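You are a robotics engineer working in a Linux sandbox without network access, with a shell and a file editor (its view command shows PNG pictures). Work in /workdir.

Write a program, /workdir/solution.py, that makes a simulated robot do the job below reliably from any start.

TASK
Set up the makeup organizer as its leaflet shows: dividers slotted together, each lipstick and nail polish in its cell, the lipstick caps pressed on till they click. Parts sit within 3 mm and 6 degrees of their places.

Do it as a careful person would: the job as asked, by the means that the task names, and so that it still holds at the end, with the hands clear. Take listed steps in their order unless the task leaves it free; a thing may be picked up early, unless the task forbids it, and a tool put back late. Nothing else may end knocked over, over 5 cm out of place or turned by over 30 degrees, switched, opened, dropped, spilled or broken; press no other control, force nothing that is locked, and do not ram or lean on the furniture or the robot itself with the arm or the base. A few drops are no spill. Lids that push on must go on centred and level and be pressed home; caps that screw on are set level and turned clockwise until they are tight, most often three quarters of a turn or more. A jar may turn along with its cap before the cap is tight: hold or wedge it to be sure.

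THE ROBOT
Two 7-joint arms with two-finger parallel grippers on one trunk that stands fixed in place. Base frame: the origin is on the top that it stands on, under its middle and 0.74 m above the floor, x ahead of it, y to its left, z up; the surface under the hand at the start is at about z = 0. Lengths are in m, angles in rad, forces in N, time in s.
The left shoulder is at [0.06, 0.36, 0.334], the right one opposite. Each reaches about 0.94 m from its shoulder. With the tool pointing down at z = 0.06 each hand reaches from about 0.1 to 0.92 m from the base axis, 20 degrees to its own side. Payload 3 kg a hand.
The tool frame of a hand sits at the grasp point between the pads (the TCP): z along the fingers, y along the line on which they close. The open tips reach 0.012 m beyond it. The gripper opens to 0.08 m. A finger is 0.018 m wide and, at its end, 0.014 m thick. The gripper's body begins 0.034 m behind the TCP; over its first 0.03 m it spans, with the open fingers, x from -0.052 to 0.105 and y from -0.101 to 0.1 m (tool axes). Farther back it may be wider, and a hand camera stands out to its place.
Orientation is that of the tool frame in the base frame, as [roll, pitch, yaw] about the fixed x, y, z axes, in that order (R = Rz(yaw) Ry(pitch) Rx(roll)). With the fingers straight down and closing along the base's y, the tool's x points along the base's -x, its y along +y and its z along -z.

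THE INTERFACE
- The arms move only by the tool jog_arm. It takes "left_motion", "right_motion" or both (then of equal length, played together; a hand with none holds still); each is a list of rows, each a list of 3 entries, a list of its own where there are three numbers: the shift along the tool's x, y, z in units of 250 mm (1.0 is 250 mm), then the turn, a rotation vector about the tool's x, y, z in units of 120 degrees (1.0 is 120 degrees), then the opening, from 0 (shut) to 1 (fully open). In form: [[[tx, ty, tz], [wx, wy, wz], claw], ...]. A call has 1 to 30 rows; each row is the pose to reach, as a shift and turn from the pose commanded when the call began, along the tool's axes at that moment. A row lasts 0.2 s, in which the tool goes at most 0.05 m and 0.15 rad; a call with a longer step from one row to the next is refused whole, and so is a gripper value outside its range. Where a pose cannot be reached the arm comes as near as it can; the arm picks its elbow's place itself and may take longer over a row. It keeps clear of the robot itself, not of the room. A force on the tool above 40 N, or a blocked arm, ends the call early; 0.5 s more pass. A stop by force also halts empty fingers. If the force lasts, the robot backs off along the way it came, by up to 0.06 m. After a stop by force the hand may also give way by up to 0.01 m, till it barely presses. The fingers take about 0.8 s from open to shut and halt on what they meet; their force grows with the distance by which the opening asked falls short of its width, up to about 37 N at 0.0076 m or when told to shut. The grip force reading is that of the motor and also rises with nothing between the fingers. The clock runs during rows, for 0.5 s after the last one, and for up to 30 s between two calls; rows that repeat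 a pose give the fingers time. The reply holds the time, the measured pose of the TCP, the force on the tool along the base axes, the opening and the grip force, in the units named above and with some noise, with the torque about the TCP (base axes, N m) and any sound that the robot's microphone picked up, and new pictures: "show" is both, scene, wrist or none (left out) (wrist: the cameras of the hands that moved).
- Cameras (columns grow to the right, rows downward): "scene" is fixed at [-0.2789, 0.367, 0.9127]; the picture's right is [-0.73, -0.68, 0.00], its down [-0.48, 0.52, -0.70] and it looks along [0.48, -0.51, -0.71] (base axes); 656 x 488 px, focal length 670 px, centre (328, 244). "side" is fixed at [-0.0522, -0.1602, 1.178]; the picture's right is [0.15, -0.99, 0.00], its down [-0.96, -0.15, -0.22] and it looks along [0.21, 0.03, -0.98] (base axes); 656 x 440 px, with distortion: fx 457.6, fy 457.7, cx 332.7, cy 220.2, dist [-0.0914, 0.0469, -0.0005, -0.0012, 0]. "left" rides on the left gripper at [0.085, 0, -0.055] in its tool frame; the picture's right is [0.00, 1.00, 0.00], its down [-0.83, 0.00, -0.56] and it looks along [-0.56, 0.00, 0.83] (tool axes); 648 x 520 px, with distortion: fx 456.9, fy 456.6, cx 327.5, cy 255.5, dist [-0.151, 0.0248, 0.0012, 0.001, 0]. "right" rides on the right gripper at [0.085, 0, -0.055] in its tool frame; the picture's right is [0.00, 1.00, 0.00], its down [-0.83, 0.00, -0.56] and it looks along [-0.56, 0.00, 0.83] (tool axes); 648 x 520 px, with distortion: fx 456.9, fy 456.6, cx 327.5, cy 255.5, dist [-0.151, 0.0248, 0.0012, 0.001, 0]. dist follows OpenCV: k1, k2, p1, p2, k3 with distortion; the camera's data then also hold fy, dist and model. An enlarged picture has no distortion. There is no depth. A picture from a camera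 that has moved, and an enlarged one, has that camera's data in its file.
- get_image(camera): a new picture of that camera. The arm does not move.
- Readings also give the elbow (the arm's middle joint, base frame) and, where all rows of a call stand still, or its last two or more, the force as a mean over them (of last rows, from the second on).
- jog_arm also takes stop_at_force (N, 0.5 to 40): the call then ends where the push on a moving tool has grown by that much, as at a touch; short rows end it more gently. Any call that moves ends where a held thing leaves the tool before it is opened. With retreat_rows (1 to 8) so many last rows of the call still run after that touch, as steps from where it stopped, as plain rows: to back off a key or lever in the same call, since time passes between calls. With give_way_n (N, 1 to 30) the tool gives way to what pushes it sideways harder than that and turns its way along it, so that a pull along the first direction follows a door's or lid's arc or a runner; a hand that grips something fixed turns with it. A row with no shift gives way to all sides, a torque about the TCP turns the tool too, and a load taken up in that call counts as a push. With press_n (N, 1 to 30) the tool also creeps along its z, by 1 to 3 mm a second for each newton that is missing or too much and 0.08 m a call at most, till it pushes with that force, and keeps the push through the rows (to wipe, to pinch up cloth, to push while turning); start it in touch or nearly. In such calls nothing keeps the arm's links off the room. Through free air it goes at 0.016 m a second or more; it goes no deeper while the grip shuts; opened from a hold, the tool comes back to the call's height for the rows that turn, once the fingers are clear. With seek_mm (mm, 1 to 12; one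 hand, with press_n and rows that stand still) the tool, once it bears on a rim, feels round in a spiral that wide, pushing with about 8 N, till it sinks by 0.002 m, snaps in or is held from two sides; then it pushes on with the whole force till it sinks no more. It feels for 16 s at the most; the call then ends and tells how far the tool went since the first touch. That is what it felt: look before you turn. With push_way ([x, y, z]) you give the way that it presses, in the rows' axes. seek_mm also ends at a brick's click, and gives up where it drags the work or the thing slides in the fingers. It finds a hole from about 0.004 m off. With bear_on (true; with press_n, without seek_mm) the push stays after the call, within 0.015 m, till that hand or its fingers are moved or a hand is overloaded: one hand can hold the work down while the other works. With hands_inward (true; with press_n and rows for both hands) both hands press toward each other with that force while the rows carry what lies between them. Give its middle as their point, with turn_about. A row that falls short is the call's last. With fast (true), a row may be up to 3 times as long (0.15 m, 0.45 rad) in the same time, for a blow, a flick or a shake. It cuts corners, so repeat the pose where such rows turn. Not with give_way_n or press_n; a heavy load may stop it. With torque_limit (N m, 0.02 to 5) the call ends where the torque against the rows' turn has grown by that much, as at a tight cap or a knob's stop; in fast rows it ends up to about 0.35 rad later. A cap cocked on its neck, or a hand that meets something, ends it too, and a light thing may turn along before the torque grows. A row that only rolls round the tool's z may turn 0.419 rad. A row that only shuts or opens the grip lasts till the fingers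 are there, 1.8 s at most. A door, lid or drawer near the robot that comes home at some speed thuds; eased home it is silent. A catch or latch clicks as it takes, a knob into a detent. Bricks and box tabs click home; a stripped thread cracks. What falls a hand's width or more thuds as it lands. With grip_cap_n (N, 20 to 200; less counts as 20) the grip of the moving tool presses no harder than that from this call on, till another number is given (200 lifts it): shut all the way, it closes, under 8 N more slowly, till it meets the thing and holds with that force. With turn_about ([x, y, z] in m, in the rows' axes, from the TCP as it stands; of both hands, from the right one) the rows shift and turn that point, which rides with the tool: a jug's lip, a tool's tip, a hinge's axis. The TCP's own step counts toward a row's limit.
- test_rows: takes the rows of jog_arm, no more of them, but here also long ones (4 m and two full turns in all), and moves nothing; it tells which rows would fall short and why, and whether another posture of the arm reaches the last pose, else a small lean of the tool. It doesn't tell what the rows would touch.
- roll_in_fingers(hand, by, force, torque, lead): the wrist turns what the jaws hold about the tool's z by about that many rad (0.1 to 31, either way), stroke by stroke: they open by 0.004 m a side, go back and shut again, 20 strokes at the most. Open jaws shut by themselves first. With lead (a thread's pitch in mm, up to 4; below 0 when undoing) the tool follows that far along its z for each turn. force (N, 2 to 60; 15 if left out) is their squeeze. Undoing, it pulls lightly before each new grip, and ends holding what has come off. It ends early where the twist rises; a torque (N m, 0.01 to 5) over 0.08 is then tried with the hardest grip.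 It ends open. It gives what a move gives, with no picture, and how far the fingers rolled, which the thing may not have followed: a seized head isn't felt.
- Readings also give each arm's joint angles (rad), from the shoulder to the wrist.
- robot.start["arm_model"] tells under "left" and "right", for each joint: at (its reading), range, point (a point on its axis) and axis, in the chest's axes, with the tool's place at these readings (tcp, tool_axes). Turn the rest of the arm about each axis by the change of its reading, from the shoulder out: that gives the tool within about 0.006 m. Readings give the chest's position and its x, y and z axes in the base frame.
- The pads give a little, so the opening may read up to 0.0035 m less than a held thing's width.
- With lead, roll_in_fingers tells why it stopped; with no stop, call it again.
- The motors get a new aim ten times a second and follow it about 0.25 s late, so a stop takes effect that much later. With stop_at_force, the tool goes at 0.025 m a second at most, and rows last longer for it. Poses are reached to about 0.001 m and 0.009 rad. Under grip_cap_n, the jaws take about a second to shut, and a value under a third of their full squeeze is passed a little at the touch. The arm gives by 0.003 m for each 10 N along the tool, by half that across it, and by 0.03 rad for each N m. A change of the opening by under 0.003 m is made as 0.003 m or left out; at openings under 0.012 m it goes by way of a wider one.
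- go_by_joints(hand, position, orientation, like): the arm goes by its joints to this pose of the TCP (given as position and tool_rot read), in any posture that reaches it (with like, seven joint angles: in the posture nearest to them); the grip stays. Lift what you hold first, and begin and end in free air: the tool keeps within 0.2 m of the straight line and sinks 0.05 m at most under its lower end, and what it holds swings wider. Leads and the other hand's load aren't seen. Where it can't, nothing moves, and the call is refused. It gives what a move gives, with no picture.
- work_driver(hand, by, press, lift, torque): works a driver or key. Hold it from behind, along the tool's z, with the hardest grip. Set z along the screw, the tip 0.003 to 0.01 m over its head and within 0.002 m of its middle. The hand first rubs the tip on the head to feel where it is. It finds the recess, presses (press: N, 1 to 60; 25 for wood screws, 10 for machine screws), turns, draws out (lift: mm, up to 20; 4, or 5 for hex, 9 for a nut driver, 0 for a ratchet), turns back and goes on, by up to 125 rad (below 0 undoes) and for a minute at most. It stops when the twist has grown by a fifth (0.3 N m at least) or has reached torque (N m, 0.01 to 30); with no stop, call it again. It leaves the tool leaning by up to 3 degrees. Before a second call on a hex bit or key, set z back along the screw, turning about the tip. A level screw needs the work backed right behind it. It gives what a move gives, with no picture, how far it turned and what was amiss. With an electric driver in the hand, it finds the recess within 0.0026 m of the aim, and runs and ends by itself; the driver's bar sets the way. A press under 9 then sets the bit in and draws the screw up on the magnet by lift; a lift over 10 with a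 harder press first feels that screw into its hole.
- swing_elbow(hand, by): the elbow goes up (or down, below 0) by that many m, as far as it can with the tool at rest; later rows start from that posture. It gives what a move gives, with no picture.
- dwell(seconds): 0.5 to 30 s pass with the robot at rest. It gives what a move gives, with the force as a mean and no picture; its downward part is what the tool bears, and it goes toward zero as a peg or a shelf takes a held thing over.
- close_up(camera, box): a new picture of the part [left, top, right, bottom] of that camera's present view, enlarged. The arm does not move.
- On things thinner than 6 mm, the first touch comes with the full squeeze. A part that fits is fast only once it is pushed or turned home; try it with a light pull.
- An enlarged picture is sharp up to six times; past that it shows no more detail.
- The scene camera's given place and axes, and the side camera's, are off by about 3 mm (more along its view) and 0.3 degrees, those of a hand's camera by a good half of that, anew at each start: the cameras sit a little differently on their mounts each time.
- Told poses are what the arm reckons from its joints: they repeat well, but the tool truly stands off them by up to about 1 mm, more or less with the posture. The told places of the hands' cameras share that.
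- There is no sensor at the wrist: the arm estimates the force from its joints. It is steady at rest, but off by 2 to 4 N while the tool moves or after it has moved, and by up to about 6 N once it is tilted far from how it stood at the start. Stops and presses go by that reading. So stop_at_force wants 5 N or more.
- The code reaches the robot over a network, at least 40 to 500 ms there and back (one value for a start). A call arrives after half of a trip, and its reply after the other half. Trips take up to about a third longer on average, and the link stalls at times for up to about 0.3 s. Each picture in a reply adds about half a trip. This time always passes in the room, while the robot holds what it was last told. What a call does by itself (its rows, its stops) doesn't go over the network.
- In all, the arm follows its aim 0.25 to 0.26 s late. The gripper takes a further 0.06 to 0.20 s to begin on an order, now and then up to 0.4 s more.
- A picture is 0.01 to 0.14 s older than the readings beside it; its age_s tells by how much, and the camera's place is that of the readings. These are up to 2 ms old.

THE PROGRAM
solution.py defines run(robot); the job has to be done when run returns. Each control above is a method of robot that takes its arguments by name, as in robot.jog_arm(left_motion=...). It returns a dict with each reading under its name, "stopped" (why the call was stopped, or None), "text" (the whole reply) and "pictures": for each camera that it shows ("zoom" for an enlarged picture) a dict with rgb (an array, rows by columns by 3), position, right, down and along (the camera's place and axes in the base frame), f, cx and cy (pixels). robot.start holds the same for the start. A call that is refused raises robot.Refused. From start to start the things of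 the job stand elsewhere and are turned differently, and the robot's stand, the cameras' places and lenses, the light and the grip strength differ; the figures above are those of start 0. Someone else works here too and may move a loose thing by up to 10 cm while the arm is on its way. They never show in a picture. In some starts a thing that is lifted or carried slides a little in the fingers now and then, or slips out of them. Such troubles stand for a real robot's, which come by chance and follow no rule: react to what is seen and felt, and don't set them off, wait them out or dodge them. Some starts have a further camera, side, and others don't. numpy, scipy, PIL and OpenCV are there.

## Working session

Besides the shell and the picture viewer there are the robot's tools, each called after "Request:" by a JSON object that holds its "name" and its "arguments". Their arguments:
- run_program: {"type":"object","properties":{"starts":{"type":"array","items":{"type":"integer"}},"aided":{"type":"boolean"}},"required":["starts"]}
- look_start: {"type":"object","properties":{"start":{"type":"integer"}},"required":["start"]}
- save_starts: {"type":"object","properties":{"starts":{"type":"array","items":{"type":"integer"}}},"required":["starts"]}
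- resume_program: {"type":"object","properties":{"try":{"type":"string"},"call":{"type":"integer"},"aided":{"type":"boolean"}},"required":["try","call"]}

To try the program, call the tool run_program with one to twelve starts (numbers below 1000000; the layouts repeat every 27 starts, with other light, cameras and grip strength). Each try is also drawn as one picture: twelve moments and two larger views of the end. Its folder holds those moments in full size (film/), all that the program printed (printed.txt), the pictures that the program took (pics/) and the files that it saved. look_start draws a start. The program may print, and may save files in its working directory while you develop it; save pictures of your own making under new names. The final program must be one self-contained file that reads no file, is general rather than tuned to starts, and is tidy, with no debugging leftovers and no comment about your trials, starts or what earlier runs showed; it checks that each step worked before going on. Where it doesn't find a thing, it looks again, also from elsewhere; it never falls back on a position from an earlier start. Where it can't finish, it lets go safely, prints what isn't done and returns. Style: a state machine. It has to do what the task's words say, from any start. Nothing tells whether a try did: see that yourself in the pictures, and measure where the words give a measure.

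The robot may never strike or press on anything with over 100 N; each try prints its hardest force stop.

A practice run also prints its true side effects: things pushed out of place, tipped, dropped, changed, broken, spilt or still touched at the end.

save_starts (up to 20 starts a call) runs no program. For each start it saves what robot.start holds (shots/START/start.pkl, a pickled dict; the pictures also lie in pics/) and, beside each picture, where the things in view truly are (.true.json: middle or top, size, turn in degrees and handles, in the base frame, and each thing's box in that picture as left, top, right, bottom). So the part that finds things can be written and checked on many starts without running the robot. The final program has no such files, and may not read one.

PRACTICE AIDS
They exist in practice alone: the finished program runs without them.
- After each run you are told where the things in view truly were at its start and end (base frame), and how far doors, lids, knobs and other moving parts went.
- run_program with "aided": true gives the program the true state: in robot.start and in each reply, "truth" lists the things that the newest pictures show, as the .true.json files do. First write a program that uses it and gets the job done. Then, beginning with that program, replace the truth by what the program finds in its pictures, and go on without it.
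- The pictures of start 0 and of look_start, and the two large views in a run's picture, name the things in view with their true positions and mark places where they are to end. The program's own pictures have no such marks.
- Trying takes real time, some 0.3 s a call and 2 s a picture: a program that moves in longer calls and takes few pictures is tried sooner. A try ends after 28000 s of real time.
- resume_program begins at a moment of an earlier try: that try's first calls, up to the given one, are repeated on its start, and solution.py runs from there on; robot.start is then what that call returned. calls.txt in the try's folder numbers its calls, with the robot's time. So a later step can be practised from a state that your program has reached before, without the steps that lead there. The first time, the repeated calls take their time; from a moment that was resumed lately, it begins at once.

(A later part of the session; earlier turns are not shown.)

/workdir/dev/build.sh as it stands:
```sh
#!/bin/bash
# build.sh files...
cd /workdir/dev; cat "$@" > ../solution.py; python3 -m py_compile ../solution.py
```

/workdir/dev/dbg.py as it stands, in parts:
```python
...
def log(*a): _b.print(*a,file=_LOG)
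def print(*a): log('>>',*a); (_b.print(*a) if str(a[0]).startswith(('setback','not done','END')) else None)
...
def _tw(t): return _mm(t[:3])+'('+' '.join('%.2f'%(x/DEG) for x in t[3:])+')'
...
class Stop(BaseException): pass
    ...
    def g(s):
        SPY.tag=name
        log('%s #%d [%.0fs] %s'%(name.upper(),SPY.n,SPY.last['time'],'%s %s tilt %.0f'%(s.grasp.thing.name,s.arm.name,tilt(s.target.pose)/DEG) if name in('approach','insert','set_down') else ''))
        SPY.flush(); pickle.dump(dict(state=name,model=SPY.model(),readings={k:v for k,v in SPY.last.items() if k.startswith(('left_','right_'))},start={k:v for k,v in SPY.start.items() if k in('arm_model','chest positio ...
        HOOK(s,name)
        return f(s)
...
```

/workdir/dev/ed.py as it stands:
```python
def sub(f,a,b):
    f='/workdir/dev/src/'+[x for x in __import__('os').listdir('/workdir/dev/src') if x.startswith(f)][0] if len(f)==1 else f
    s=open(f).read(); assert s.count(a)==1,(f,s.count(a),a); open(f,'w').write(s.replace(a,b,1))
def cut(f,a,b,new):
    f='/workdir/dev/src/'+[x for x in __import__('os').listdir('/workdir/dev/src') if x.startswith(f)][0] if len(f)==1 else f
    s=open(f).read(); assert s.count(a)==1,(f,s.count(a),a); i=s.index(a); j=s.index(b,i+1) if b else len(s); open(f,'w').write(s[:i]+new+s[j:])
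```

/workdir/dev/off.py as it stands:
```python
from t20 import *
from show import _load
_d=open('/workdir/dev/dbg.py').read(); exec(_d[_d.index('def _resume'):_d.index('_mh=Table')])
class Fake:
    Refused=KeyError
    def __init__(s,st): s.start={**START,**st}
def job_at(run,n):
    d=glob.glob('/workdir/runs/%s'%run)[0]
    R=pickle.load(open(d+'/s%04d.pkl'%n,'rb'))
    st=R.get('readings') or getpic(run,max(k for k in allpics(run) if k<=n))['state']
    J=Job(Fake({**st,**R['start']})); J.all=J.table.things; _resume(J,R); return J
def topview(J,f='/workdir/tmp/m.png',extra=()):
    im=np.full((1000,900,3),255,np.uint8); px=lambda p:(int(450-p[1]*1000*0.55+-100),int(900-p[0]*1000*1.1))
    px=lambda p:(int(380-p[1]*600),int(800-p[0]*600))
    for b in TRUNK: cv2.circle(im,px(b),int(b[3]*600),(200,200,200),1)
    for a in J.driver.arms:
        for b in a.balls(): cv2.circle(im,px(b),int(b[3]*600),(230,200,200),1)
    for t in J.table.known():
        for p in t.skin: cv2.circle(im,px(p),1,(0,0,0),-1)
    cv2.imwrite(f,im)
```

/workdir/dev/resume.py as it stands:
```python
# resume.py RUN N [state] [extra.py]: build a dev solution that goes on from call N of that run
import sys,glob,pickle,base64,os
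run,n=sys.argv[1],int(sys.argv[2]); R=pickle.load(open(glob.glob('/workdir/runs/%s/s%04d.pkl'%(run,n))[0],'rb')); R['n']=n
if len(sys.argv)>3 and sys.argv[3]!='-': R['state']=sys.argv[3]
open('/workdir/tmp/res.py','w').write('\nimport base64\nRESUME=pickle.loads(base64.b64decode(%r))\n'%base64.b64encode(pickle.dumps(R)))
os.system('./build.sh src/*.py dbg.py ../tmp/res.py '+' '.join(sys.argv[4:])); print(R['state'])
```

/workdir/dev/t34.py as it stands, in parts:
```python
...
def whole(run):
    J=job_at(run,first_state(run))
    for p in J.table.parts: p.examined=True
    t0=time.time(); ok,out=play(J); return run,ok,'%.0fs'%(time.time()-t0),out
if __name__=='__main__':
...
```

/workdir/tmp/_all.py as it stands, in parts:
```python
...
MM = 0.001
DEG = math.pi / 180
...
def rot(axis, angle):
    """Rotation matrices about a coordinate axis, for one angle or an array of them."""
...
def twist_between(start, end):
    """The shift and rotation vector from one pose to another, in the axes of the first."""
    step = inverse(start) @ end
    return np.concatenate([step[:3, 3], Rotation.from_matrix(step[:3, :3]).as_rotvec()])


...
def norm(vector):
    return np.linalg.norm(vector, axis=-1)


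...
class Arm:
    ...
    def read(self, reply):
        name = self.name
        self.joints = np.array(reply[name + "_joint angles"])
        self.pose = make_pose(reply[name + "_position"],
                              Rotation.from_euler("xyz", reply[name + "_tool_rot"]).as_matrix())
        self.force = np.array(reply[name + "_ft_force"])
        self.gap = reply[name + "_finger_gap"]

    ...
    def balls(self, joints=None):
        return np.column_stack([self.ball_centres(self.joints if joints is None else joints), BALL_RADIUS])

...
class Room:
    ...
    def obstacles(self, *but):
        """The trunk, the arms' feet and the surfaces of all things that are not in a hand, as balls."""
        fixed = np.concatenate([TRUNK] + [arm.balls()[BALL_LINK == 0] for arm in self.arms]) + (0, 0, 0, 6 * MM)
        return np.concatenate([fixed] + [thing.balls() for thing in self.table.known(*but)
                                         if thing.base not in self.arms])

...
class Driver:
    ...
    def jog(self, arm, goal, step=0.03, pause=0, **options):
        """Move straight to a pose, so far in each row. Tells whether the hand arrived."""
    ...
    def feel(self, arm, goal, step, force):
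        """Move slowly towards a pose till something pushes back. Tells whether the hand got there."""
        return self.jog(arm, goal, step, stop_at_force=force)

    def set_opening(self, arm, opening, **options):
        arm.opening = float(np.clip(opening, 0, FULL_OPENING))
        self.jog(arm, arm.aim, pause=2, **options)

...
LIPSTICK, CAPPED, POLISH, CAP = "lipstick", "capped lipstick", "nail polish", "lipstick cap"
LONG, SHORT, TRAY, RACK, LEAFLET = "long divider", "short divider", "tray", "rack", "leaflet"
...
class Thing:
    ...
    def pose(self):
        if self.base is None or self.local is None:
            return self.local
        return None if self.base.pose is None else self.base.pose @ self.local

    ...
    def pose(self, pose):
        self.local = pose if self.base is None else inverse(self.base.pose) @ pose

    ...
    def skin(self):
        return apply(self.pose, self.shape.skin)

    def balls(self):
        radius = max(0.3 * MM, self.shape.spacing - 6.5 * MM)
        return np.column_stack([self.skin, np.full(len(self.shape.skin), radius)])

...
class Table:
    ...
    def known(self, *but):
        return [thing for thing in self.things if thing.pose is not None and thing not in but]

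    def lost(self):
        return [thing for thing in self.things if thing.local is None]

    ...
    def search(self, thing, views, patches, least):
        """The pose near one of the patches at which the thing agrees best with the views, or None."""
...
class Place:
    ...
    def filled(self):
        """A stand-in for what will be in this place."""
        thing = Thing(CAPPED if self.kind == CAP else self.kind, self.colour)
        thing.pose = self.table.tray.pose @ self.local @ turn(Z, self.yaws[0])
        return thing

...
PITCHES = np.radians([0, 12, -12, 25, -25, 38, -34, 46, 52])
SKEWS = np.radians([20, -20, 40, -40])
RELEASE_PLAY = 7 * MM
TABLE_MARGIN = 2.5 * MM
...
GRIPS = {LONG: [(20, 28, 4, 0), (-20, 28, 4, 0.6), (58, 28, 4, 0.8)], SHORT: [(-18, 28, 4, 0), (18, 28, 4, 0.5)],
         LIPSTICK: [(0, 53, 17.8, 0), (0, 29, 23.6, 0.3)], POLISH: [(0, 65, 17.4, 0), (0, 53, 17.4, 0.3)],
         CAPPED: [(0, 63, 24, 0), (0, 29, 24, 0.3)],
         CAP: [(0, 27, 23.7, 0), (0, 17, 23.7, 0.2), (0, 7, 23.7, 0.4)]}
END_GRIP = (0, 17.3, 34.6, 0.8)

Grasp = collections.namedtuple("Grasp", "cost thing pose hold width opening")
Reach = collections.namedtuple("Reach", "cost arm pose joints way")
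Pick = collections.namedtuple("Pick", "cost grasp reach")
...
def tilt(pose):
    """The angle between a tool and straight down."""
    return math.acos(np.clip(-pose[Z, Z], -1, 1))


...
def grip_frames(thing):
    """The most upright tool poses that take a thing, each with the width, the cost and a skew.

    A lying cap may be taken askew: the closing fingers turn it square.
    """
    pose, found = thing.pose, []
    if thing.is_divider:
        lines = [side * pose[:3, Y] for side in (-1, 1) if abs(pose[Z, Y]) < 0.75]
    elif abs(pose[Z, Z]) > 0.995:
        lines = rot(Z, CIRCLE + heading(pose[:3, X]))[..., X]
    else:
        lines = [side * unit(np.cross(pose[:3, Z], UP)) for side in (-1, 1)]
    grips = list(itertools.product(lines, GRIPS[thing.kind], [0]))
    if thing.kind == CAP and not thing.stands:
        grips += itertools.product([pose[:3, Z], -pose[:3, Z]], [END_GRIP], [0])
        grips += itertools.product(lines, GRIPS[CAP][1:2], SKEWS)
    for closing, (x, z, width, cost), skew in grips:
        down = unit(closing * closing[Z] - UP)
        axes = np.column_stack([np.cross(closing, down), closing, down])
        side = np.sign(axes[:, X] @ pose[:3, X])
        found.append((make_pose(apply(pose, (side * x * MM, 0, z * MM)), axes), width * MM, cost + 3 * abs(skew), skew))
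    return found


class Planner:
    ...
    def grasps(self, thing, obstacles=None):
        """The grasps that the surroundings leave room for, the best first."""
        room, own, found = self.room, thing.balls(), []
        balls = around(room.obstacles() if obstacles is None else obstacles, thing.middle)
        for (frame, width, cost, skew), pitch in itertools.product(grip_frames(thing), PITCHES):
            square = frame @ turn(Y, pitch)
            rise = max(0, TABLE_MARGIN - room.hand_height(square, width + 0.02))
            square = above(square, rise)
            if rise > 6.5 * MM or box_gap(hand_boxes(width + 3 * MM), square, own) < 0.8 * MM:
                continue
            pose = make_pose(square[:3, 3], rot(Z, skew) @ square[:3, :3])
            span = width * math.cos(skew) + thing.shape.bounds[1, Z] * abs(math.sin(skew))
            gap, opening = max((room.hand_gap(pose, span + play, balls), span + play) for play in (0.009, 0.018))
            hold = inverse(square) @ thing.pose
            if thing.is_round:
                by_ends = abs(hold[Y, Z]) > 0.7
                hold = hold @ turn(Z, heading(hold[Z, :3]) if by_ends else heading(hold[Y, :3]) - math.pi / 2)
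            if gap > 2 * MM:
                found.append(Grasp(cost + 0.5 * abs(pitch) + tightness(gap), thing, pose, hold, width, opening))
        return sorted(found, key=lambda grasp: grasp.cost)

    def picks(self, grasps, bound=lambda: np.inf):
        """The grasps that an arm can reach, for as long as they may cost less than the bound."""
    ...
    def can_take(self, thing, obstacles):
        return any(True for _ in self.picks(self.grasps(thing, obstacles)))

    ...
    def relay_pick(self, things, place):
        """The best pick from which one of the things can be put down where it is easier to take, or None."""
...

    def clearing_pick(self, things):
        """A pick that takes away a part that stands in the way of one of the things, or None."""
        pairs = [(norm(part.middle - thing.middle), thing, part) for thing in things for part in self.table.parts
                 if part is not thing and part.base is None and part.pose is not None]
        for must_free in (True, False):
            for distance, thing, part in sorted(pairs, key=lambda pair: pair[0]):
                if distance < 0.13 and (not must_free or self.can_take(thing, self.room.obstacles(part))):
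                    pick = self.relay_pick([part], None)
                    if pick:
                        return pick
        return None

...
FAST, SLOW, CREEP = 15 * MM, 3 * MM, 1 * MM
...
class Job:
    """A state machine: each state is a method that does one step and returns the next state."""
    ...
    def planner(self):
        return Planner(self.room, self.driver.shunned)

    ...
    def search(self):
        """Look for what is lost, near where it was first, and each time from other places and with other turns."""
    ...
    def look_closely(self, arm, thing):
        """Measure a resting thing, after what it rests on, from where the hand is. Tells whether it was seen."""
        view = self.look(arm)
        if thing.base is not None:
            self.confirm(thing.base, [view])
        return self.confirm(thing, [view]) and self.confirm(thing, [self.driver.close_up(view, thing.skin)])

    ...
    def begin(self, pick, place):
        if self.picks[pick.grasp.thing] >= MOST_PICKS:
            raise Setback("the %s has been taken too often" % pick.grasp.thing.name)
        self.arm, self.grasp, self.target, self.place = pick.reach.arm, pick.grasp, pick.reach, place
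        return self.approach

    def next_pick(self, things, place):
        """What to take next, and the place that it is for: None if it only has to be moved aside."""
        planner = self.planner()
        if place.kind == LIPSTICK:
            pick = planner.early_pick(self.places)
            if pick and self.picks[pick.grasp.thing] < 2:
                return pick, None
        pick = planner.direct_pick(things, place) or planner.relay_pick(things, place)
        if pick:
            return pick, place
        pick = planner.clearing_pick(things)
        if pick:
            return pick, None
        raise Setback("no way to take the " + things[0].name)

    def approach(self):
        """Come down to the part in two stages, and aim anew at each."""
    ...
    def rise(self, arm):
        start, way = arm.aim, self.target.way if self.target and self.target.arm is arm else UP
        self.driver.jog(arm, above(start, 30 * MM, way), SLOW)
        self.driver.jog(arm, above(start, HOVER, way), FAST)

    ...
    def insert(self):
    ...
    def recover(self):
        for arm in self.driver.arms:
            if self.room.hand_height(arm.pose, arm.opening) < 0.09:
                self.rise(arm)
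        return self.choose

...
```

```bash
cd /workdir/dev; export OMP_NUM_THREADS=1; cat > /tmp/e.py <<'E'
import sys; sys.path.insert(0,'/workdir/dev')
from ed import *
sub('g',"END_GRIP = (0, 17.3, 34.6, 0.8)\n","""END_GRIP = (0, 17.3, 34.6, 0.8)
SKEW_GRIPS = {LIPSTICK: (0, 24, 23.6, 0.4), CAPPED: (0, 35, 24, 0.4), POLISH: (0, 18, 31.8, 0.8), CAP: (0, 17, 23.7, 0.2)}
SKEWS, SKEW_LENGTH = np.radians([0, 20, -20, 40, -40]), 35 * MM
""")
sub('g',"\nSKEWS = np.radians([20, -20, 40, -40])","")
sub('g',"    A lying cap may be taken askew: the closing fingers turn it square.","    A lying thing may be taken askew: the closing fingers turn it square.")
sub('g',"""    if thing.kind == CAP and not thing.stands:
        grips += itertools.product([pose[:3, Z], -pose[:3, Z]], [END_GRIP], [0])
        grips += itertools.product(lines, GRIPS[CAP][1:2], SKEWS)
""","""    if thing.kind in SKEW_GRIPS and abs(pose[Z, Z]) < 0.2:
        grips += itertools.product(lines, [SKEW_GRIPS[thing.kind]], SKEWS)
        grips += itertools.product([pose[:3, Z], -pose[:3, Z]], [END_GRIP] * (thing.kind == CAP), [0])
""")
sub('g',"thing.shape.bounds[1, Z] * abs(math.sin(skew))","SKEW_LENGTH * abs(math.sin(skew))")
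cut('g',"    def clearing_pick(self, things):",None,'''    def blockers(self, thing):
        """The fewest parts that have to go for a thing to be taken; those in the tray stay if they can."""
        near = [part for part in self.table.known(thing) if part in self.table.parts
                and not (part.is_divider and part.base) and norm(part.middle - thing.middle) < 0.15]
        if not self.can_take(thing, self.room.obstacles(*near)):
            return []
        for part in sorted(near, key=lambda part: (part.base is None, -norm(part.middle - thing.middle))):
            rest = [other for other in near if other is not part]
            if self.can_take(thing, self.room.obstacles(*rest)):
                near = rest
        return near

    def clearing_pick(self, things, depth=1):
        """A pick that takes away a part that stands in the way of one of the things, or None."""
        blockers = [part for thing in things for part in self.blockers(thing)]
        for part in sorted(blockers, key=lambda part: part.base is not None):
            pick = self.relay_pick([part], None)
            if pick:
                return pick
        return self.clearing_pick(blockers, depth - 1) if depth else None

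    def early_pick(self, places, but):
        """A pick that brings out into the open a part that could not be taken once the tray is full, or None."""
        loose = [part for part in self.table.parts if part.base is None]
        later = np.concatenate([self.room.obstacles(*loose)] + [place.filled().balls() for place in places])
        for part in loose:
            if part not in but and not self.can_take(part, later):
                pick = self.relay_pick([part], None) or self.clearing_pick([part])
                if pick:
                    return pick
        return None
''')
sub('h',"""        if place.kind == LIPSTICK:
            pick = planner.early_pick(self.places)
            if pick and self.picks[pick.grasp.thing] < 2:
                return pick, None
""","""        pick = place.kind not in (LONG, SHORT) and planner.early_pick(self.places, things)
        if pick and self.picks[pick.grasp.thing] < 3:
            return pick, None
""")
E
python3 /tmp/e.py; cat > exp8.py <<'E'
def _exp(s):
    global SKEWS
    D=s.driver; caps=[t for t in s.table.parts if t.kind==CAP]
    for k,(sk,pit) in enumerate([(20,0),(40,0),(40,25),(-40,-25),(-20,38),(55,0),(-40,38),(70,0),(40,12),(-40,0)]):
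        SKEWS=np.radians([sk]); P=s.planner(); best=None
        for cap in caps[k%4:]+caps[:k%4]:
            G=[g for g in P.grasps(cap) if g.cost>3*abs(SKEWS[0]) and g.opening>0.04 and g.width<.03 and abs(tilt(g.pose)/DEG-abs(pit))<2 and abs(g.pose[:3,1]@cap.pose[:3,2])>0.2]
            best=next(P.picks(G),None)
            if best: break
        if not best: log('none',sk,pit); continue
        s.begin(best,None)
        try:
            s.approach(); arm=s.arm; p0=cap.pose; m0=cap.middle
            D.feel(arm,s.grasp.pose,SLOW,12); D.set_opening(arm,0); gap=arm.gap; D.jog(arm,arm.aim,pause=4); g2=arm.gap
            D.set_opening(arm,s.grasp.opening); s.rise(arm); cap.pose=s.grasp.pose@s.grasp.hold
            m1=cap.pose; s.look_closely(arm,cap)
            _b.print('skew',sk,'pitch',pit,'gap %.1f %.1f'%(gap*1e3,g2*1e3),'off',_tw(twist_between(m1,cap.pose)))
        except Setback as e: _b.print(sk,pit,e); s.recover(); s.table.lost() and s.search()
Job.experiment=_exp
E
./py resume.py 019_start13 60 experiment exp8.py
```

```text
experiment
```

Request:
{"name": "resume_program", "arguments": {"try": "019_start13", "call": 60, "aided": true}}

```text
start 13: the program ran to its end; ended at 445 s after 195 calls; force stops 0; side effects: none; picture: runs/021_start13/film.png
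truly, at the start (base frame, m): makeup organizer middle [0.195, -0.051, 0.017], turned -173.0 degrees; long divider middle [0.315, 0.135, 0.022], turned -68.0 degrees; short divider middle [0.278, 0.12, 0.022], turned -68.0 degrees; short divider middle [0.241, 0.105, 0.022], turned -68.0 degrees; short divider middle [0.204, 0.09, 0.022], turned -68.0 degrees; red lipstick middle [0.354, -0.189, 0.033], turned -75.0 degrees; red nail polish middle [0.359, -0.022, 0.036], turned -3.0 degrees; pink lipstick middle [0.578, -0.461, 0.033], turned -104.0 degrees; pink nail polish middle [0.316, -0.301, 0.036], turned 108.0 degrees; orange lipstick middle [0.385, -0.095, 0.033], turned 17.0 degrees; orange nail polish middle [0.478, -0.378, 0.036], turned -141.0 degrees; purple lipstick middle [0.422, -0.232, 0.033], turned 154.0 degrees; purple nail polish middle [0.276, -0.229, 0.036], turned -104.0 degrees; lipstick cap middle [0.443, -0.545, 0.012], turned 115.0 degrees; lipstick cap middle [0.328, -0.456, 0.012], turned 14.0 degrees; lipstick cap middle [0.457, -0.012, 0.012], turned -161.0 degrees
truly, at the end (base frame, m): makeup organizer middle [0.195, -0.051, 0.017], turned -173.0 degrees; long divider middle [0.315, 0.135, 0.022], turned -68.0 degrees; short divider middle [0.278, 0.12, 0.022], turned -68.0 degrees; short divider middle [0.241, 0.105, 0.022], turned -68.0 degrees; short divider middle [0.204, 0.09, 0.022], turned -68.0 degrees; red lipstick middle [0.354, -0.189, 0.033], turned -75.0 degrees; red nail polish middle [0.359, -0.022, 0.036], turned -3.0 degrees; pink lipstick middle [0.578, -0.461, 0.033], turned -104.0 degrees; pink nail polish middle [0.316, -0.301, 0.036], turned 108.0 degrees; orange lipstick middle [0.385, -0.095, 0.033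], turned 17.0 degrees; orange nail polish middle [0.478, -0.378, 0.036], turned -141.0 degrees; purple lipstick middle [0.422, -0.232, 0.033], turned 154.0 degrees; purple nail polish middle [0.276, -0.229, 0.036], turned -104.0 degrees; lipstick cap middle [0.452, -0.581, 0.012], turned 20.0 degrees; lipstick cap middle [0.317, -0.471, 0.012], turned -41.0 degrees; lipstick cap middle [0.457, -0.012, 0.012], turned -161.0 degrees
skew 20 pitch 0 gap 22.9 22.9 off [-0.2 2.7 0.2](-0.42 0.02 -0.00)
skew 40 pitch 0 gap 38.3 38.3 off [-0.2 12.5 4.8](39.81 -0.04 0.04)
skew 40 pitch 25 gap 22.9 22.9 off [-0.2 1.5 -18.7](1.79 -0.02 -0.00)
skew -40 pitch -25 gap 23.1 23.1 off [-0.0 1.2 -14.9](1.70 -0.04 -0.00)
skew -20 pitch 38 gap 23.1 23.1 off [0.2 -10.5 1.2](-0.57 -0.01 -0.00)
skew 55 pitch 0 gap 39.8 39.8 off [-0.1 6.3 -4.0](55.10 0.01 -0.10)
skew -40 pitch 38 gap 38.3 38.3 off [0.0 -11.3 3.6](-39.50 -0.06 0.03)
70 0 the lipstick cap is not where it was
skew 40 pitch 12 gap 22.9 22.9 off [-0.1 1.5 -19.5](2.40 -0.03 -0.00)
skew -40 pitch 0 gap 38.1 38.1 off [0.1 -8.0 2.5](-32.81 -0.02 0.01)
END t=443 real=279 setbacks=0
```

```bash
cd /workdir/dev; export OMP_NUM_THREADS=1; cat > /tmp/e.py <<'E'
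import sys; sys.path.insert(0,'/workdir/dev')
from ed import *
cut('g',"END_GRIP = (0","Grasp = ",'''# A lying thing may be taken a little askew, for the closing fingers turn it square.
SKEW_GRIPS = {LIPSTICK: (0, 24, 23.6, 0.4), CAPPED: (0, 35, 24, 0.4), POLISH: (0, 18, 31.8, 0.8),
              CAP: (0, 17, 23.7, 0.2)}
SKEWS, SKEW_LENGTH = np.radians([0, 11, -11, 22, -22]), 35 * MM
# A lying cap may also be taken by its ends or across its corners: the turn from the usual grip, and the grip.
END_GRIPS = [(90, (0, 17.3, 34.6, 0.8)), (55, (0, 17.3, 41.5, 1.5)), (-55, (0, 17.3, 41.5, 1.5))]

''')
sub('g','''    """The most upright tool poses that take a thing, each with the width, the cost and a skew.

    A lying thing may be taken askew: the closing fingers turn it square.
    """
''','''    """The most upright tool poses that take a thing, each with the width, the cost and a skew."""
''')
sub('g',"""        grips += itertools.product([pose[:3, Z], -pose[:3, Z]], [END_GRIP] * (thing.kind == CAP), [0])
""","""        grips += [(rot(Z, yaw * DEG) @ line, grip, 0) for line in lines for yaw, grip in END_GRIPS if thing.kind == CAP]
""")
sub('g',"by_ends = abs(hold[Y, Z]) > 0.7","by_ends = abs(hold[Y, Z]) > 0.95")
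E
python3 /tmp/e.py; python3 - <<'E'
s=open('/workdir/dev/t34.py').read()
s=s.replace("    for p in J.table.parts: p.examined=True","    for p in J.table.parts: p.examined=True\n    if J.table.high[0]==0.69: J.table.high[0]=J.table.leaflet.skin[:,0].max()+0.05")
open('/workdir/dev/t34.py','w').write(s)
E
time ./py t34.py 019_start2 019_start3 019_start15 019_start17 019_start0 019_start14 | cut -c1-700
```

```text
019_start2 False 36s ['no way to take the purple lipstick']
019_start3 True 120s ['tick cap 6.0', 'tick cap l w24 c2.3/1.0 u2.0 up-0 (8s)', 'tick cap l w35 c4.4/1.4 u2.0 up0 (7s)']
019_start15 True 98s ['EARLY/CLEAR tick cap l w24 c3.6/1.8 u2.0 up0 (13s)', 'tick cap 6.0', 'tick cap l w24 c3.0/0.5 u2.0 up0 (7s)', 'tick cap r w35 c7.4/2.0 u2.0 up0 (5s)', 'l polish 4.2', 'l polish 4.4']
019_start17 True 95s ['tick cap l w24 c2.9/1.9 u2.0 up0 (7s)', 'tick cap l w42 c4.2/1.5 u2.0 up0 (10s)', 'tick cap r w42 c6.5/1.5 u2.0 up0 (7s)']
019_start0 True 136s [' divider 4.7', 'tick cap r w24 c1.9/0.6 u2.0 up0 (8s)', 'l polish 4.2', 'l polish 4.1']
019_start14 True 113s ['tick cap l w24 c2.0/0.4 u2.0 up0 (10s)', 'tick cap l w24 c2.6/0.4 u2.0 up0 (10s)', 'tick cap l w42 c3.5/0.4 u2.0 up0 (7s)']
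real	5m28.201s
user	9m45.927s
sys	0m2.166s
```

```bash
cd /workdir/dev; ls; wc -l src/*.py dbg.py; cat build.sh; ls ../runs
```

```text
allt.pkl
base0.py
build.sh
cal.pkl
cal2.pkl
col.pkl
col.py
dbg.py
dims.py
ed.py
exp1.py
exp2.py
exp3.py
exp4.py
exp5.py
exp6.py
exp7.py
exp8.py
expc.py
kin0.py
km.py
lg
lib.py
load.py
mont.py
off.py
py
resume.py
show.py
sm
src
src_old
stats.py
t1.py
t10.py
t11.py
t12.py
t13.py
t14.py
t15.py
t16.py
t17.py
t18.py
t19.py
t2.py
t20.py
t21.py
t22.py
t23.py
t24.py
t25.py
t26.py
t27.py
t28.py
t3.py
t30.py
t31.py
t32.py
t33.py
t34.py
t35.py
t36.py
t37.py
t38.py
t4.py
t5.py
t6.py
t7.py
t8.py
t9.py
zm.py
   111 src/a_geom.py
   381 src/b_arm.py
   129 src/c_drive.py
   283 src/d_things.py
   307 src/e_see.py
   272 src/f_find.py
   314 src/g_plan.py
   477 src/h_job.py
   126 dbg.py
  2400 total
#!/bin/bash
# build.sh files...
cd /workdir/dev; cat "$@" > ../solution.py; python3 -m py_compile ../solution.py
003_start0
004_start3
005_start1
006_start1
006_start17
006_start6
006_start8
007_start1
008_start12
008_start2
008_start20
008_start24
008_start25
008_start6
009_start2
010_start2
011_start2
012_start2
013_start2
013_start4
014_start4
014_start5
014_start6
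014_start7
014_start8
014_start9
015_start10
015_start11
015_start4
015_start5
015_start6
015_start7
015_start8
015_start9
016_start9
017_start9
018_start1
018_start10
018_start4
018_start5
018_start6
018_start7
018_start8
018_start9
019_start0
019_start1
019_start12
019_start13
019_start14
019_start15
019_start16
019_start17
019_start18
019_start2
019_start3
019_start5
020_start0
020_start8
021_start13
```

```bash
cd /workdir/dev; cat src/g_plan.py
```

```text
# ---------------------------------------------------------------- where the parts belong, and how to get them there

COLUMNS = dict(zip(COLOURS, (-60, -20, 20, 60)))
CAP_SEAT, CAP_LOOSE = 35.8 * MM, 10 * MM
TOLERANCE = {LONG: (2.2 * MM, 3 * DEG), SHORT: (2.2 * MM, 4 * DEG), LIPSTICK: (2.3 * MM, 4 * DEG),
             POLISH: (2.9 * MM, 5 * DEG), CAP: (9 * MM, 10 * DEG)}


class Place:
    """A place in the tray, whose label is at -y. A cap's place is on the lipstick in that cell."""

    def __init__(self, table, kind, colour, x, y, yaws):
        self.table, self.kind, self.colour = table, kind, colour
        self.local, self.yaws = shift(x * MM, y * MM, SEAT[TRAY]), yaws
        self.parts = [part for part in table.parts if part.kind == kind and part.colour in (None, colour)]
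        self.lipstick = next((part for part in table.parts
                              if kind == CAP and (part.kind, part.colour) == (LIPSTICK, colour)), None)
        self.release_height = CAP_LOOSE if kind == CAP else 0
        self.name = "cap of the " + self.lipstick.name if kind == CAP else self.parts[0].name

    def poses(self):
        seat = self.table.tray.pose @ self.local
        if self.kind == CAP:
            seat = make_pose(apply(self.lipstick.pose, (0, 0, CAP_SEAT)), seat[:3, :3])
        return [seat @ turn(Z, yaw) for yaw in self.yaws]

    def filled(self):
        """A stand-in for what will be in this place."""
        thing = Thing(CAPPED if self.kind == CAP else self.kind, self.colour)
        thing.pose = self.table.tray.pose @ self.local @ turn(Z, self.yaws[0])
        return thing

    def nearest_pose(self, thing):
        """The pose in this place that a thing gets to with the least turn."""
        pose = min(self.poses(), key=lambda pose: norm(twist_between(pose, thing.pose)[3:]))
        return pose @ turn(Z, twist_between(pose, thing.pose)[5]) if thing.is_round else pose

    def miss(self, thing):
        """How far a thing is from this place: its middle in metres, and its turn in radians."""
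        pose = self.nearest_pose(thing)
        return norm(thing.middle - apply(pose, thing.shape.middle)), norm(twist_between(pose, thing.pose)[3:])

    def occupant(self):
        tray = self.table.tray
        if tray.pose is None or (self.kind == CAP and self.lipstick.base is not tray):
            return None
        return next((part for part in self.parts if part.base is tray and part in self.table.parts
                     and (np.array(self.miss(part)) < TOLERANCE[self.kind]).all()), None)

    def is_done(self):
        return self.lipstick.kind == CAPPED if self.kind == CAP else self.occupant() is not None


def leaflet_places(table):
    """The places in the order of the leaflet's steps."""
    return ([Place(table, LONG, None, 0, -4, (0, math.pi))]
            + [Place(table, SHORT, None, x, 0, (math.pi / 2,)) for x in (0, -40, 40)]
            + [Place(table, LIPSTICK, colour, x, -20, CIRCLE) for colour, x in COLUMNS.items()]
            + [Place(table, CAP, colour, x, -20, CIRCLE) for colour, x in COLUMNS.items()]
            + [Place(table, POLISH, colour, x, 16, CIRCLE[::6]) for colour, x in COLUMNS.items()])


HOVER = 0.085
PITCHES = np.radians([0, 12, -12, 25, -25, 38, -34, 46, 52])
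RELEASE_PLAY = 7 * MM
TABLE_MARGIN = 2.5 * MM
EASY_POSTURE, AWKWARD_POSTURE = 0.25, 2.2

# Where the fingers may take each kind: towards the camera and up from the foot, the width there (all mm), the cost.
GRIPS = {LONG: [(20, 28, 4, 0), (-20, 28, 4, 0.6), (58, 28, 4, 0.8)], SHORT: [(-18, 28, 4, 0), (18, 28, 4, 0.5)],
         LIPSTICK: [(0, 53, 17.8, 0), (0, 29, 23.6, 0.3)], POLISH: [(0, 65, 17.4, 0), (0, 53, 17.4, 0.3)],
         CAPPED: [(0, 63, 24, 0), (0, 29, 24, 0.3)],
         CAP: [(0, 27, 23.7, 0), (0, 17, 23.7, 0.2), (0, 7, 23.7, 0.4)]}
# A lying thing may be taken a little askew, for the closing fingers turn it square.
SKEW_GRIPS = {LIPSTICK: (0, 24, 23.6, 0.4), CAPPED: (0, 35, 24, 0.4), POLISH: (0, 18, 31.8, 0.8),
              CAP: (0, 17, 23.7, 0.2)}
SKEWS, SKEW_LENGTH = np.radians([0, 11, -11, 22, -22]), 35 * MM
# A lying cap may also be taken by its ends or across its corners: the turn from the usual grip, and the grip.
END_GRIPS = [(90, (0, 17.3, 34.6, 0.8)), (55, (0, 17.3, 41.5, 1.5)), (-55, (0, 17.3, 41.5, 1.5))]

Grasp = collections.namedtuple("Grasp", "cost thing pose hold width opening")
Reach = collections.namedtuple("Reach", "cost arm pose joints way")
Pick = collections.namedtuple("Pick", "cost grasp reach")


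def tightness(gap):
    return 80 * max(0, 0.009 - gap)


def tilt(pose):
    """The angle between a tool and straight down."""
    return math.acos(np.clip(-pose[Z, Z], -1, 1))


def around(balls, point, distance=0.3):
    return balls[norm(balls[:, :3] - point) < distance + balls[:, 3]]


def grip_frames(thing):
    """The most upright tool poses that take a thing, each with the width, the cost and a skew."""
    pose, found = thing.pose, []
    if thing.is_divider:
        lines = [side * pose[:3, Y] for side in (-1, 1) if abs(pose[Z, Y]) < 0.75]
    elif abs(pose[Z, Z]) > 0.995:
        lines = rot(Z, CIRCLE + heading(pose[:3, X]))[..., X]
    else:
        lines = [side * unit(np.cross(pose[:3, Z], UP)) for side in (-1, 1)]
    grips = list(itertools.product(lines, GRIPS[thing.kind], [0]))
    if thing.kind in SKEW_GRIPS and abs(pose[Z, Z]) < 0.2:
        grips += itertools.product(lines, [SKEW_GRIPS[thing.kind]], SKEWS)
        grips += [(rot(Z, yaw * DEG) @ line, grip, 0) for line in lines for yaw, grip in END_GRIPS if thing.kind == CAP]
    for closing, (x, z, width, cost), skew in grips:
        down = unit(closing * closing[Z] - UP)
        axes = np.column_stack([np.cross(closing, down), closing, down])
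        side = np.sign(axes[:, X] @ pose[:3, X])
        found.append((make_pose(apply(pose, (side * x * MM, 0, z * MM)), axes), width * MM, cost + 3 * abs(skew), skew))
    return found


class Planner:
    """Chooses how to take a thing and where to let go of it. It holds for one state of the table."""

    def __init__(self, room, shunned):
        self.room, self.table, self.shunned = room, room.table, shunned
        self.reaches, self.puts = {}, {}

    def reach(self, arm, pose, way=UP):
        """How an arm comes down to a tool pose along a straight way, or None."""
        key = (arm.name, way is UP, *pose.round(3).ravel())
        if key not in self.reaches:
            self.reaches[key] = self.room.best_posture(arm, [above(pose, HOVER, way), pose], shun=self.shunned)
        return self.reaches[key] and Reach(self.reaches[key][0], arm, pose, self.reaches[key][1], way)

    def slanting_reach(self, arm, grasp):
        """Close to its own foot an arm has no room to rise straight up, but it can come in the way its hand leans."""
        way = UP - unit(grasp.pose[:3, Z] * (1, 1, 0))
        if tilt(grasp.pose) < 5 * DEG or norm((grasp.pose[:3, 3] - arm.shoulder)[:2]) > 0.25:
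            return None
        reach = self.reach(arm, grasp.pose, way)
        if reach:
            balls = around(self.room.obstacles(grasp.thing), grasp.thing.middle)
            for pose in line_between(grasp.pose, above(grasp.pose, HOVER, way), 0.01):
                if min(self.room.hand_gap(pose, grasp.opening, balls), grasp.thing.gap_to(pose @ grasp.hold, balls)) < 2 * MM:
                    return None
        return reach and reach._replace(cost=reach.cost + 0.5)

    def grasps(self, thing, obstacles=None):
        """The grasps that the surroundings leave room for, the best first."""
        room, own, found = self.room, thing.balls(), []
        balls = around(room.obstacles() if obstacles is None else obstacles, thing.middle)
        for (frame, width, cost, skew), pitch in itertools.product(grip_frames(thing), PITCHES):
            square = frame @ turn(Y, pitch)
            rise = max(0, TABLE_MARGIN - room.hand_height(square, width + 0.02))
            square = above(square, rise)
            if rise > 6.5 * MM or box_gap(hand_boxes(width + 3 * MM), square, own) < 0.8 * MM:
                continue
            pose = make_pose(square[:3, 3], rot(Z, skew) @ square[:3, :3])
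            span = width * math.cos(skew) + SKEW_LENGTH * abs(math.sin(skew))
            gap, opening = max((room.hand_gap(pose, span + play, balls), span + play) for play in (0.009, 0.018))
            hold = inverse(square) @ thing.pose
            if thing.is_round:
                by_ends = abs(hold[Y, Z]) > 0.95
                hold = hold @ turn(Z, heading(hold[Z, :3]) if by_ends else heading(hold[Y, :3]) - math.pi / 2)
            if gap > 2 * MM:
                found.append(Grasp(cost + 0.5 * abs(pitch) + tightness(gap), thing, pose, hold, width, opening))
        return sorted(found, key=lambda grasp: grasp.cost)

    def picks(self, grasps, bound=lambda: np.inf):
        """The grasps that an arm can reach, for as long as they may cost less than the bound."""
        for grasp in grasps:
            if grasp.cost + EASY_POSTURE > bound():
                return
            for arm in self.room.arms:
                reach = self.reach(arm, grasp.pose) or self.slanting_reach(arm, grasp)
                if reach and grasp.cost + reach.cost < bound():
                    yield Pick(grasp.cost + reach.cost, grasp, reach)

    def can_take(self, thing, obstacles):
        return any(True for _ in self.picks(self.grasps(thing, obstacles)))

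    def put(self, arm, grasp, goals, least_gap):
        """The easiest way to bring a held thing to one of the goals, or None."""
        room, opening, options, best = self.room, grasp.width + RELEASE_PLAY, [], None
        poses = [goal @ inverse(grasp.hold) for goal in goals]
        if tilt(poses[0]) > 55 * DEG or room.hand_height(poses[0], opening) < TABLE_MARGIN - 1 * MM:
            return None
        balls = around(room.obstacles(grasp.thing), goals[0][:3, 3])
        for pose in poses:
            gap = room.hand_gap(pose, opening, balls)
            if gap > least_gap:
                options.append((tightness(gap) + tilt(pose), pose))
        for cost, pose in sorted(options, key=lambda option: option[0]):
            if best and cost + EASY_POSTURE > best.cost:
                break
            reach = self.reach(arm, pose)
            if reach and (best is None or cost + reach.cost < best.cost):
                best = reach._replace(cost=cost + reach.cost)
        return best

    def put_in(self, arm, grasp, place):
        key = (arm.name, place, *grasp.hold.round(3).ravel())
        if key not in self.puts:
            goals = [above(pose, place.release_height) for pose in place.poses()]
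            self.puts[key] = self.put(arm, grasp, goals, 1.2 * MM)
        return self.puts[key]

    def direct_pick(self, things, place, good_enough=0.0):
        """The best pick from which one of the things can go straight to the place, or None."""
        best = Pick(np.inf, None, None)
        grasps = sorted((grasp for thing in things for grasp in self.grasps(thing)), key=lambda grasp: grasp.cost)
        grasps = [grasp for grasp in grasps if tilt(place.poses()[0] @ inverse(grasp.hold)) < 55 * DEG]
        for pick in self.picks(grasps, lambda: best.cost - EASY_POSTURE if best.cost > good_enough else 0):
            put = self.put_in(pick.reach.arm, pick.grasp, place)
            if put and pick.cost + put.cost < best.cost:
                best = pick._replace(cost=pick.cost + put.cost)
        return best if best.grasp else None

    def free_spots(self, thing):
        """Open places on the table, the best first."""
        spots = np.array([(x, y) for x in np.arange(0.2, 0.58, 0.025) for y in np.arange(-0.55, 0.4, 0.025)])
        balls = self.room.obstacles(thing)
        balls = balls[balls[:, Z] < 0.2][::5]
        space = np.array([(norm(balls[:, :2] - spot) - balls[:, 3]).min() for spot in spots]) - thing.shape.radius
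        score = np.minimum(space, 0.08) - 0.08 * norm(spots - (0.36, -0.05))
        score[space < 0.015] = -np.inf
        found = []
        while len(found) < 5 and np.isfinite(score.max()):
            found.append(spots[score.argmax()])
            score[norm(spots - found[-1]) < 0.12] = -np.inf
        return found

    def set_downs(self, arm, grasp):
        """Ways to put a held thing down on an open place: standing if it can be, else lying in one of many turns."""
        thing = grasp.thing
        ways = [np.eye(4)] if thing.kind != CAP or thing.examined else []
        if not thing.is_divider:
            axes = (Y,) if thing.is_round else (Y, X)
            ways += [turn(axis, side * math.pi / 2) for axis in axes for side in (-1, 1)]
        for way, spot in itertools.product(ways, self.free_spots(thing)):
            goals = [shift(*spot) @ thing.set_down(turn(Z, yaw) @ way) for yaw in CIRCLE]
            groups = [goals] if way[Z, Z] > 0.5 else [goals[k:k + 3] for k in range(0, len(goals), 3)]
            yield from filter(None, (self.put(arm, grasp, group, 4 * MM) for group in groups))

    def put_aside(self, arm, grasp, place):
        """Where to put down a thing that cannot go to its place as it is held, and how much that helps (0 to 2)."""
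        thing, best = grasp.thing, (-np.inf, None)
        believed = thing.base, thing.local
        for put in itertools.islice(self.set_downs(arm, grasp), 16):
            thing.put_on(None, put.pose @ grasp.hold)
            pick = place and self.direct_pick([thing], place, 2 * AWKWARD_POSTURE)
            if pick or place is None:
                use = 2 - 0.2 * max(0, pick.cost - 2 * AWKWARD_POSTURE) if pick else 2
            else:
                use = int(best[0] < 1 and (thing.pose[Z, Z] > 0.95 or self.can_stand_up(thing)))
            thing.base, thing.local = believed
            best = max(best, (use - 0.4 * max(0, put.cost - AWKWARD_POSTURE), put), key=lambda option: option[0])
            if best[0] == 2:
                break
        return best

    def can_stand_up(self, thing):
        return any(True for _ in self.picks([grasp for grasp in self.grasps(thing) if self.stands_up(grasp)]))

    def stands_up(self, grasp):
        return self.room.hand_height(inverse(grasp.hold), grasp.opening) > TABLE_MARGIN - 1 * MM

    def relay_pick(self, things, place):
        """The best pick from which one of the things can be put down where it is easier to take, or None."""
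        best, tried = (-99, None), collections.Counter()
        grasps = [grasp._replace(cost=grasp.cost + (0 if self.stands_up(grasp) else 1.5))
                  for thing in things for grasp in self.grasps(thing)]
        picks = list(itertools.islice(self.picks(sorted(grasps, key=lambda grasp: grasp.cost)), 40))
        for pick in sorted(picks, key=lambda pick: pick.cost):
            sort = (pick.reach.arm, round(pick.grasp.hold[Z, Z], 1), round(pick.grasp.hold[X, Z], 1))
            tried[sort] += 1
            if tried[sort] == 1 and len(tried) <= 5:
                best = max(best, (self.put_aside(pick.reach.arm, pick.grasp, place)[0], pick), key=lambda b: b[0])
                if best[0] == 2:
                    break
        return best[1]

    def blockers(self, thing):
        """The fewest parts that have to go for a thing to be taken; those in the tray stay if they can."""
        near = [part for part in self.table.known(thing) if part in self.table.parts
                and not (part.is_divider and part.base) and norm(part.middle - thing.middle) < 0.15]
        if not self.can_take(thing, self.room.obstacles(*near)):
            return []
        for part in sorted(near, key=lambda part: (part.base is None, -norm(part.middle - thing.middle))):
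            rest = [other for other in near if other is not part]
            if self.can_take(thing, self.room.obstacles(*rest)):
                near = rest
        return near

    def clearing_pick(self, things, depth=1):
        """A pick that takes away a part that stands in the way of one of the things, or None."""
        blockers = [part for thing in things for part in self.blockers(thing)]
        for part in sorted(blockers, key=lambda part: part.base is not None):
            pick = self.relay_pick([part], None)
            if pick:
                return pick
        return self.clearing_pick(blockers, depth - 1) if depth else None

    def early_pick(self, places, but):
        """A pick that brings out into the open a part that could not be taken once the tray is full, or None."""
        loose = [part for part in self.table.parts if part.base is None]
        later = np.concatenate([self.room.obstacles(*loose)] + [place.filled().balls() for place in places])
        for part in loose:
            if part not in but and not self.can_take(part, later):
                pick = self.relay_pick([part], None) or self.clearing_pick([part])
                if pick:
                    return pick
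        return None
```

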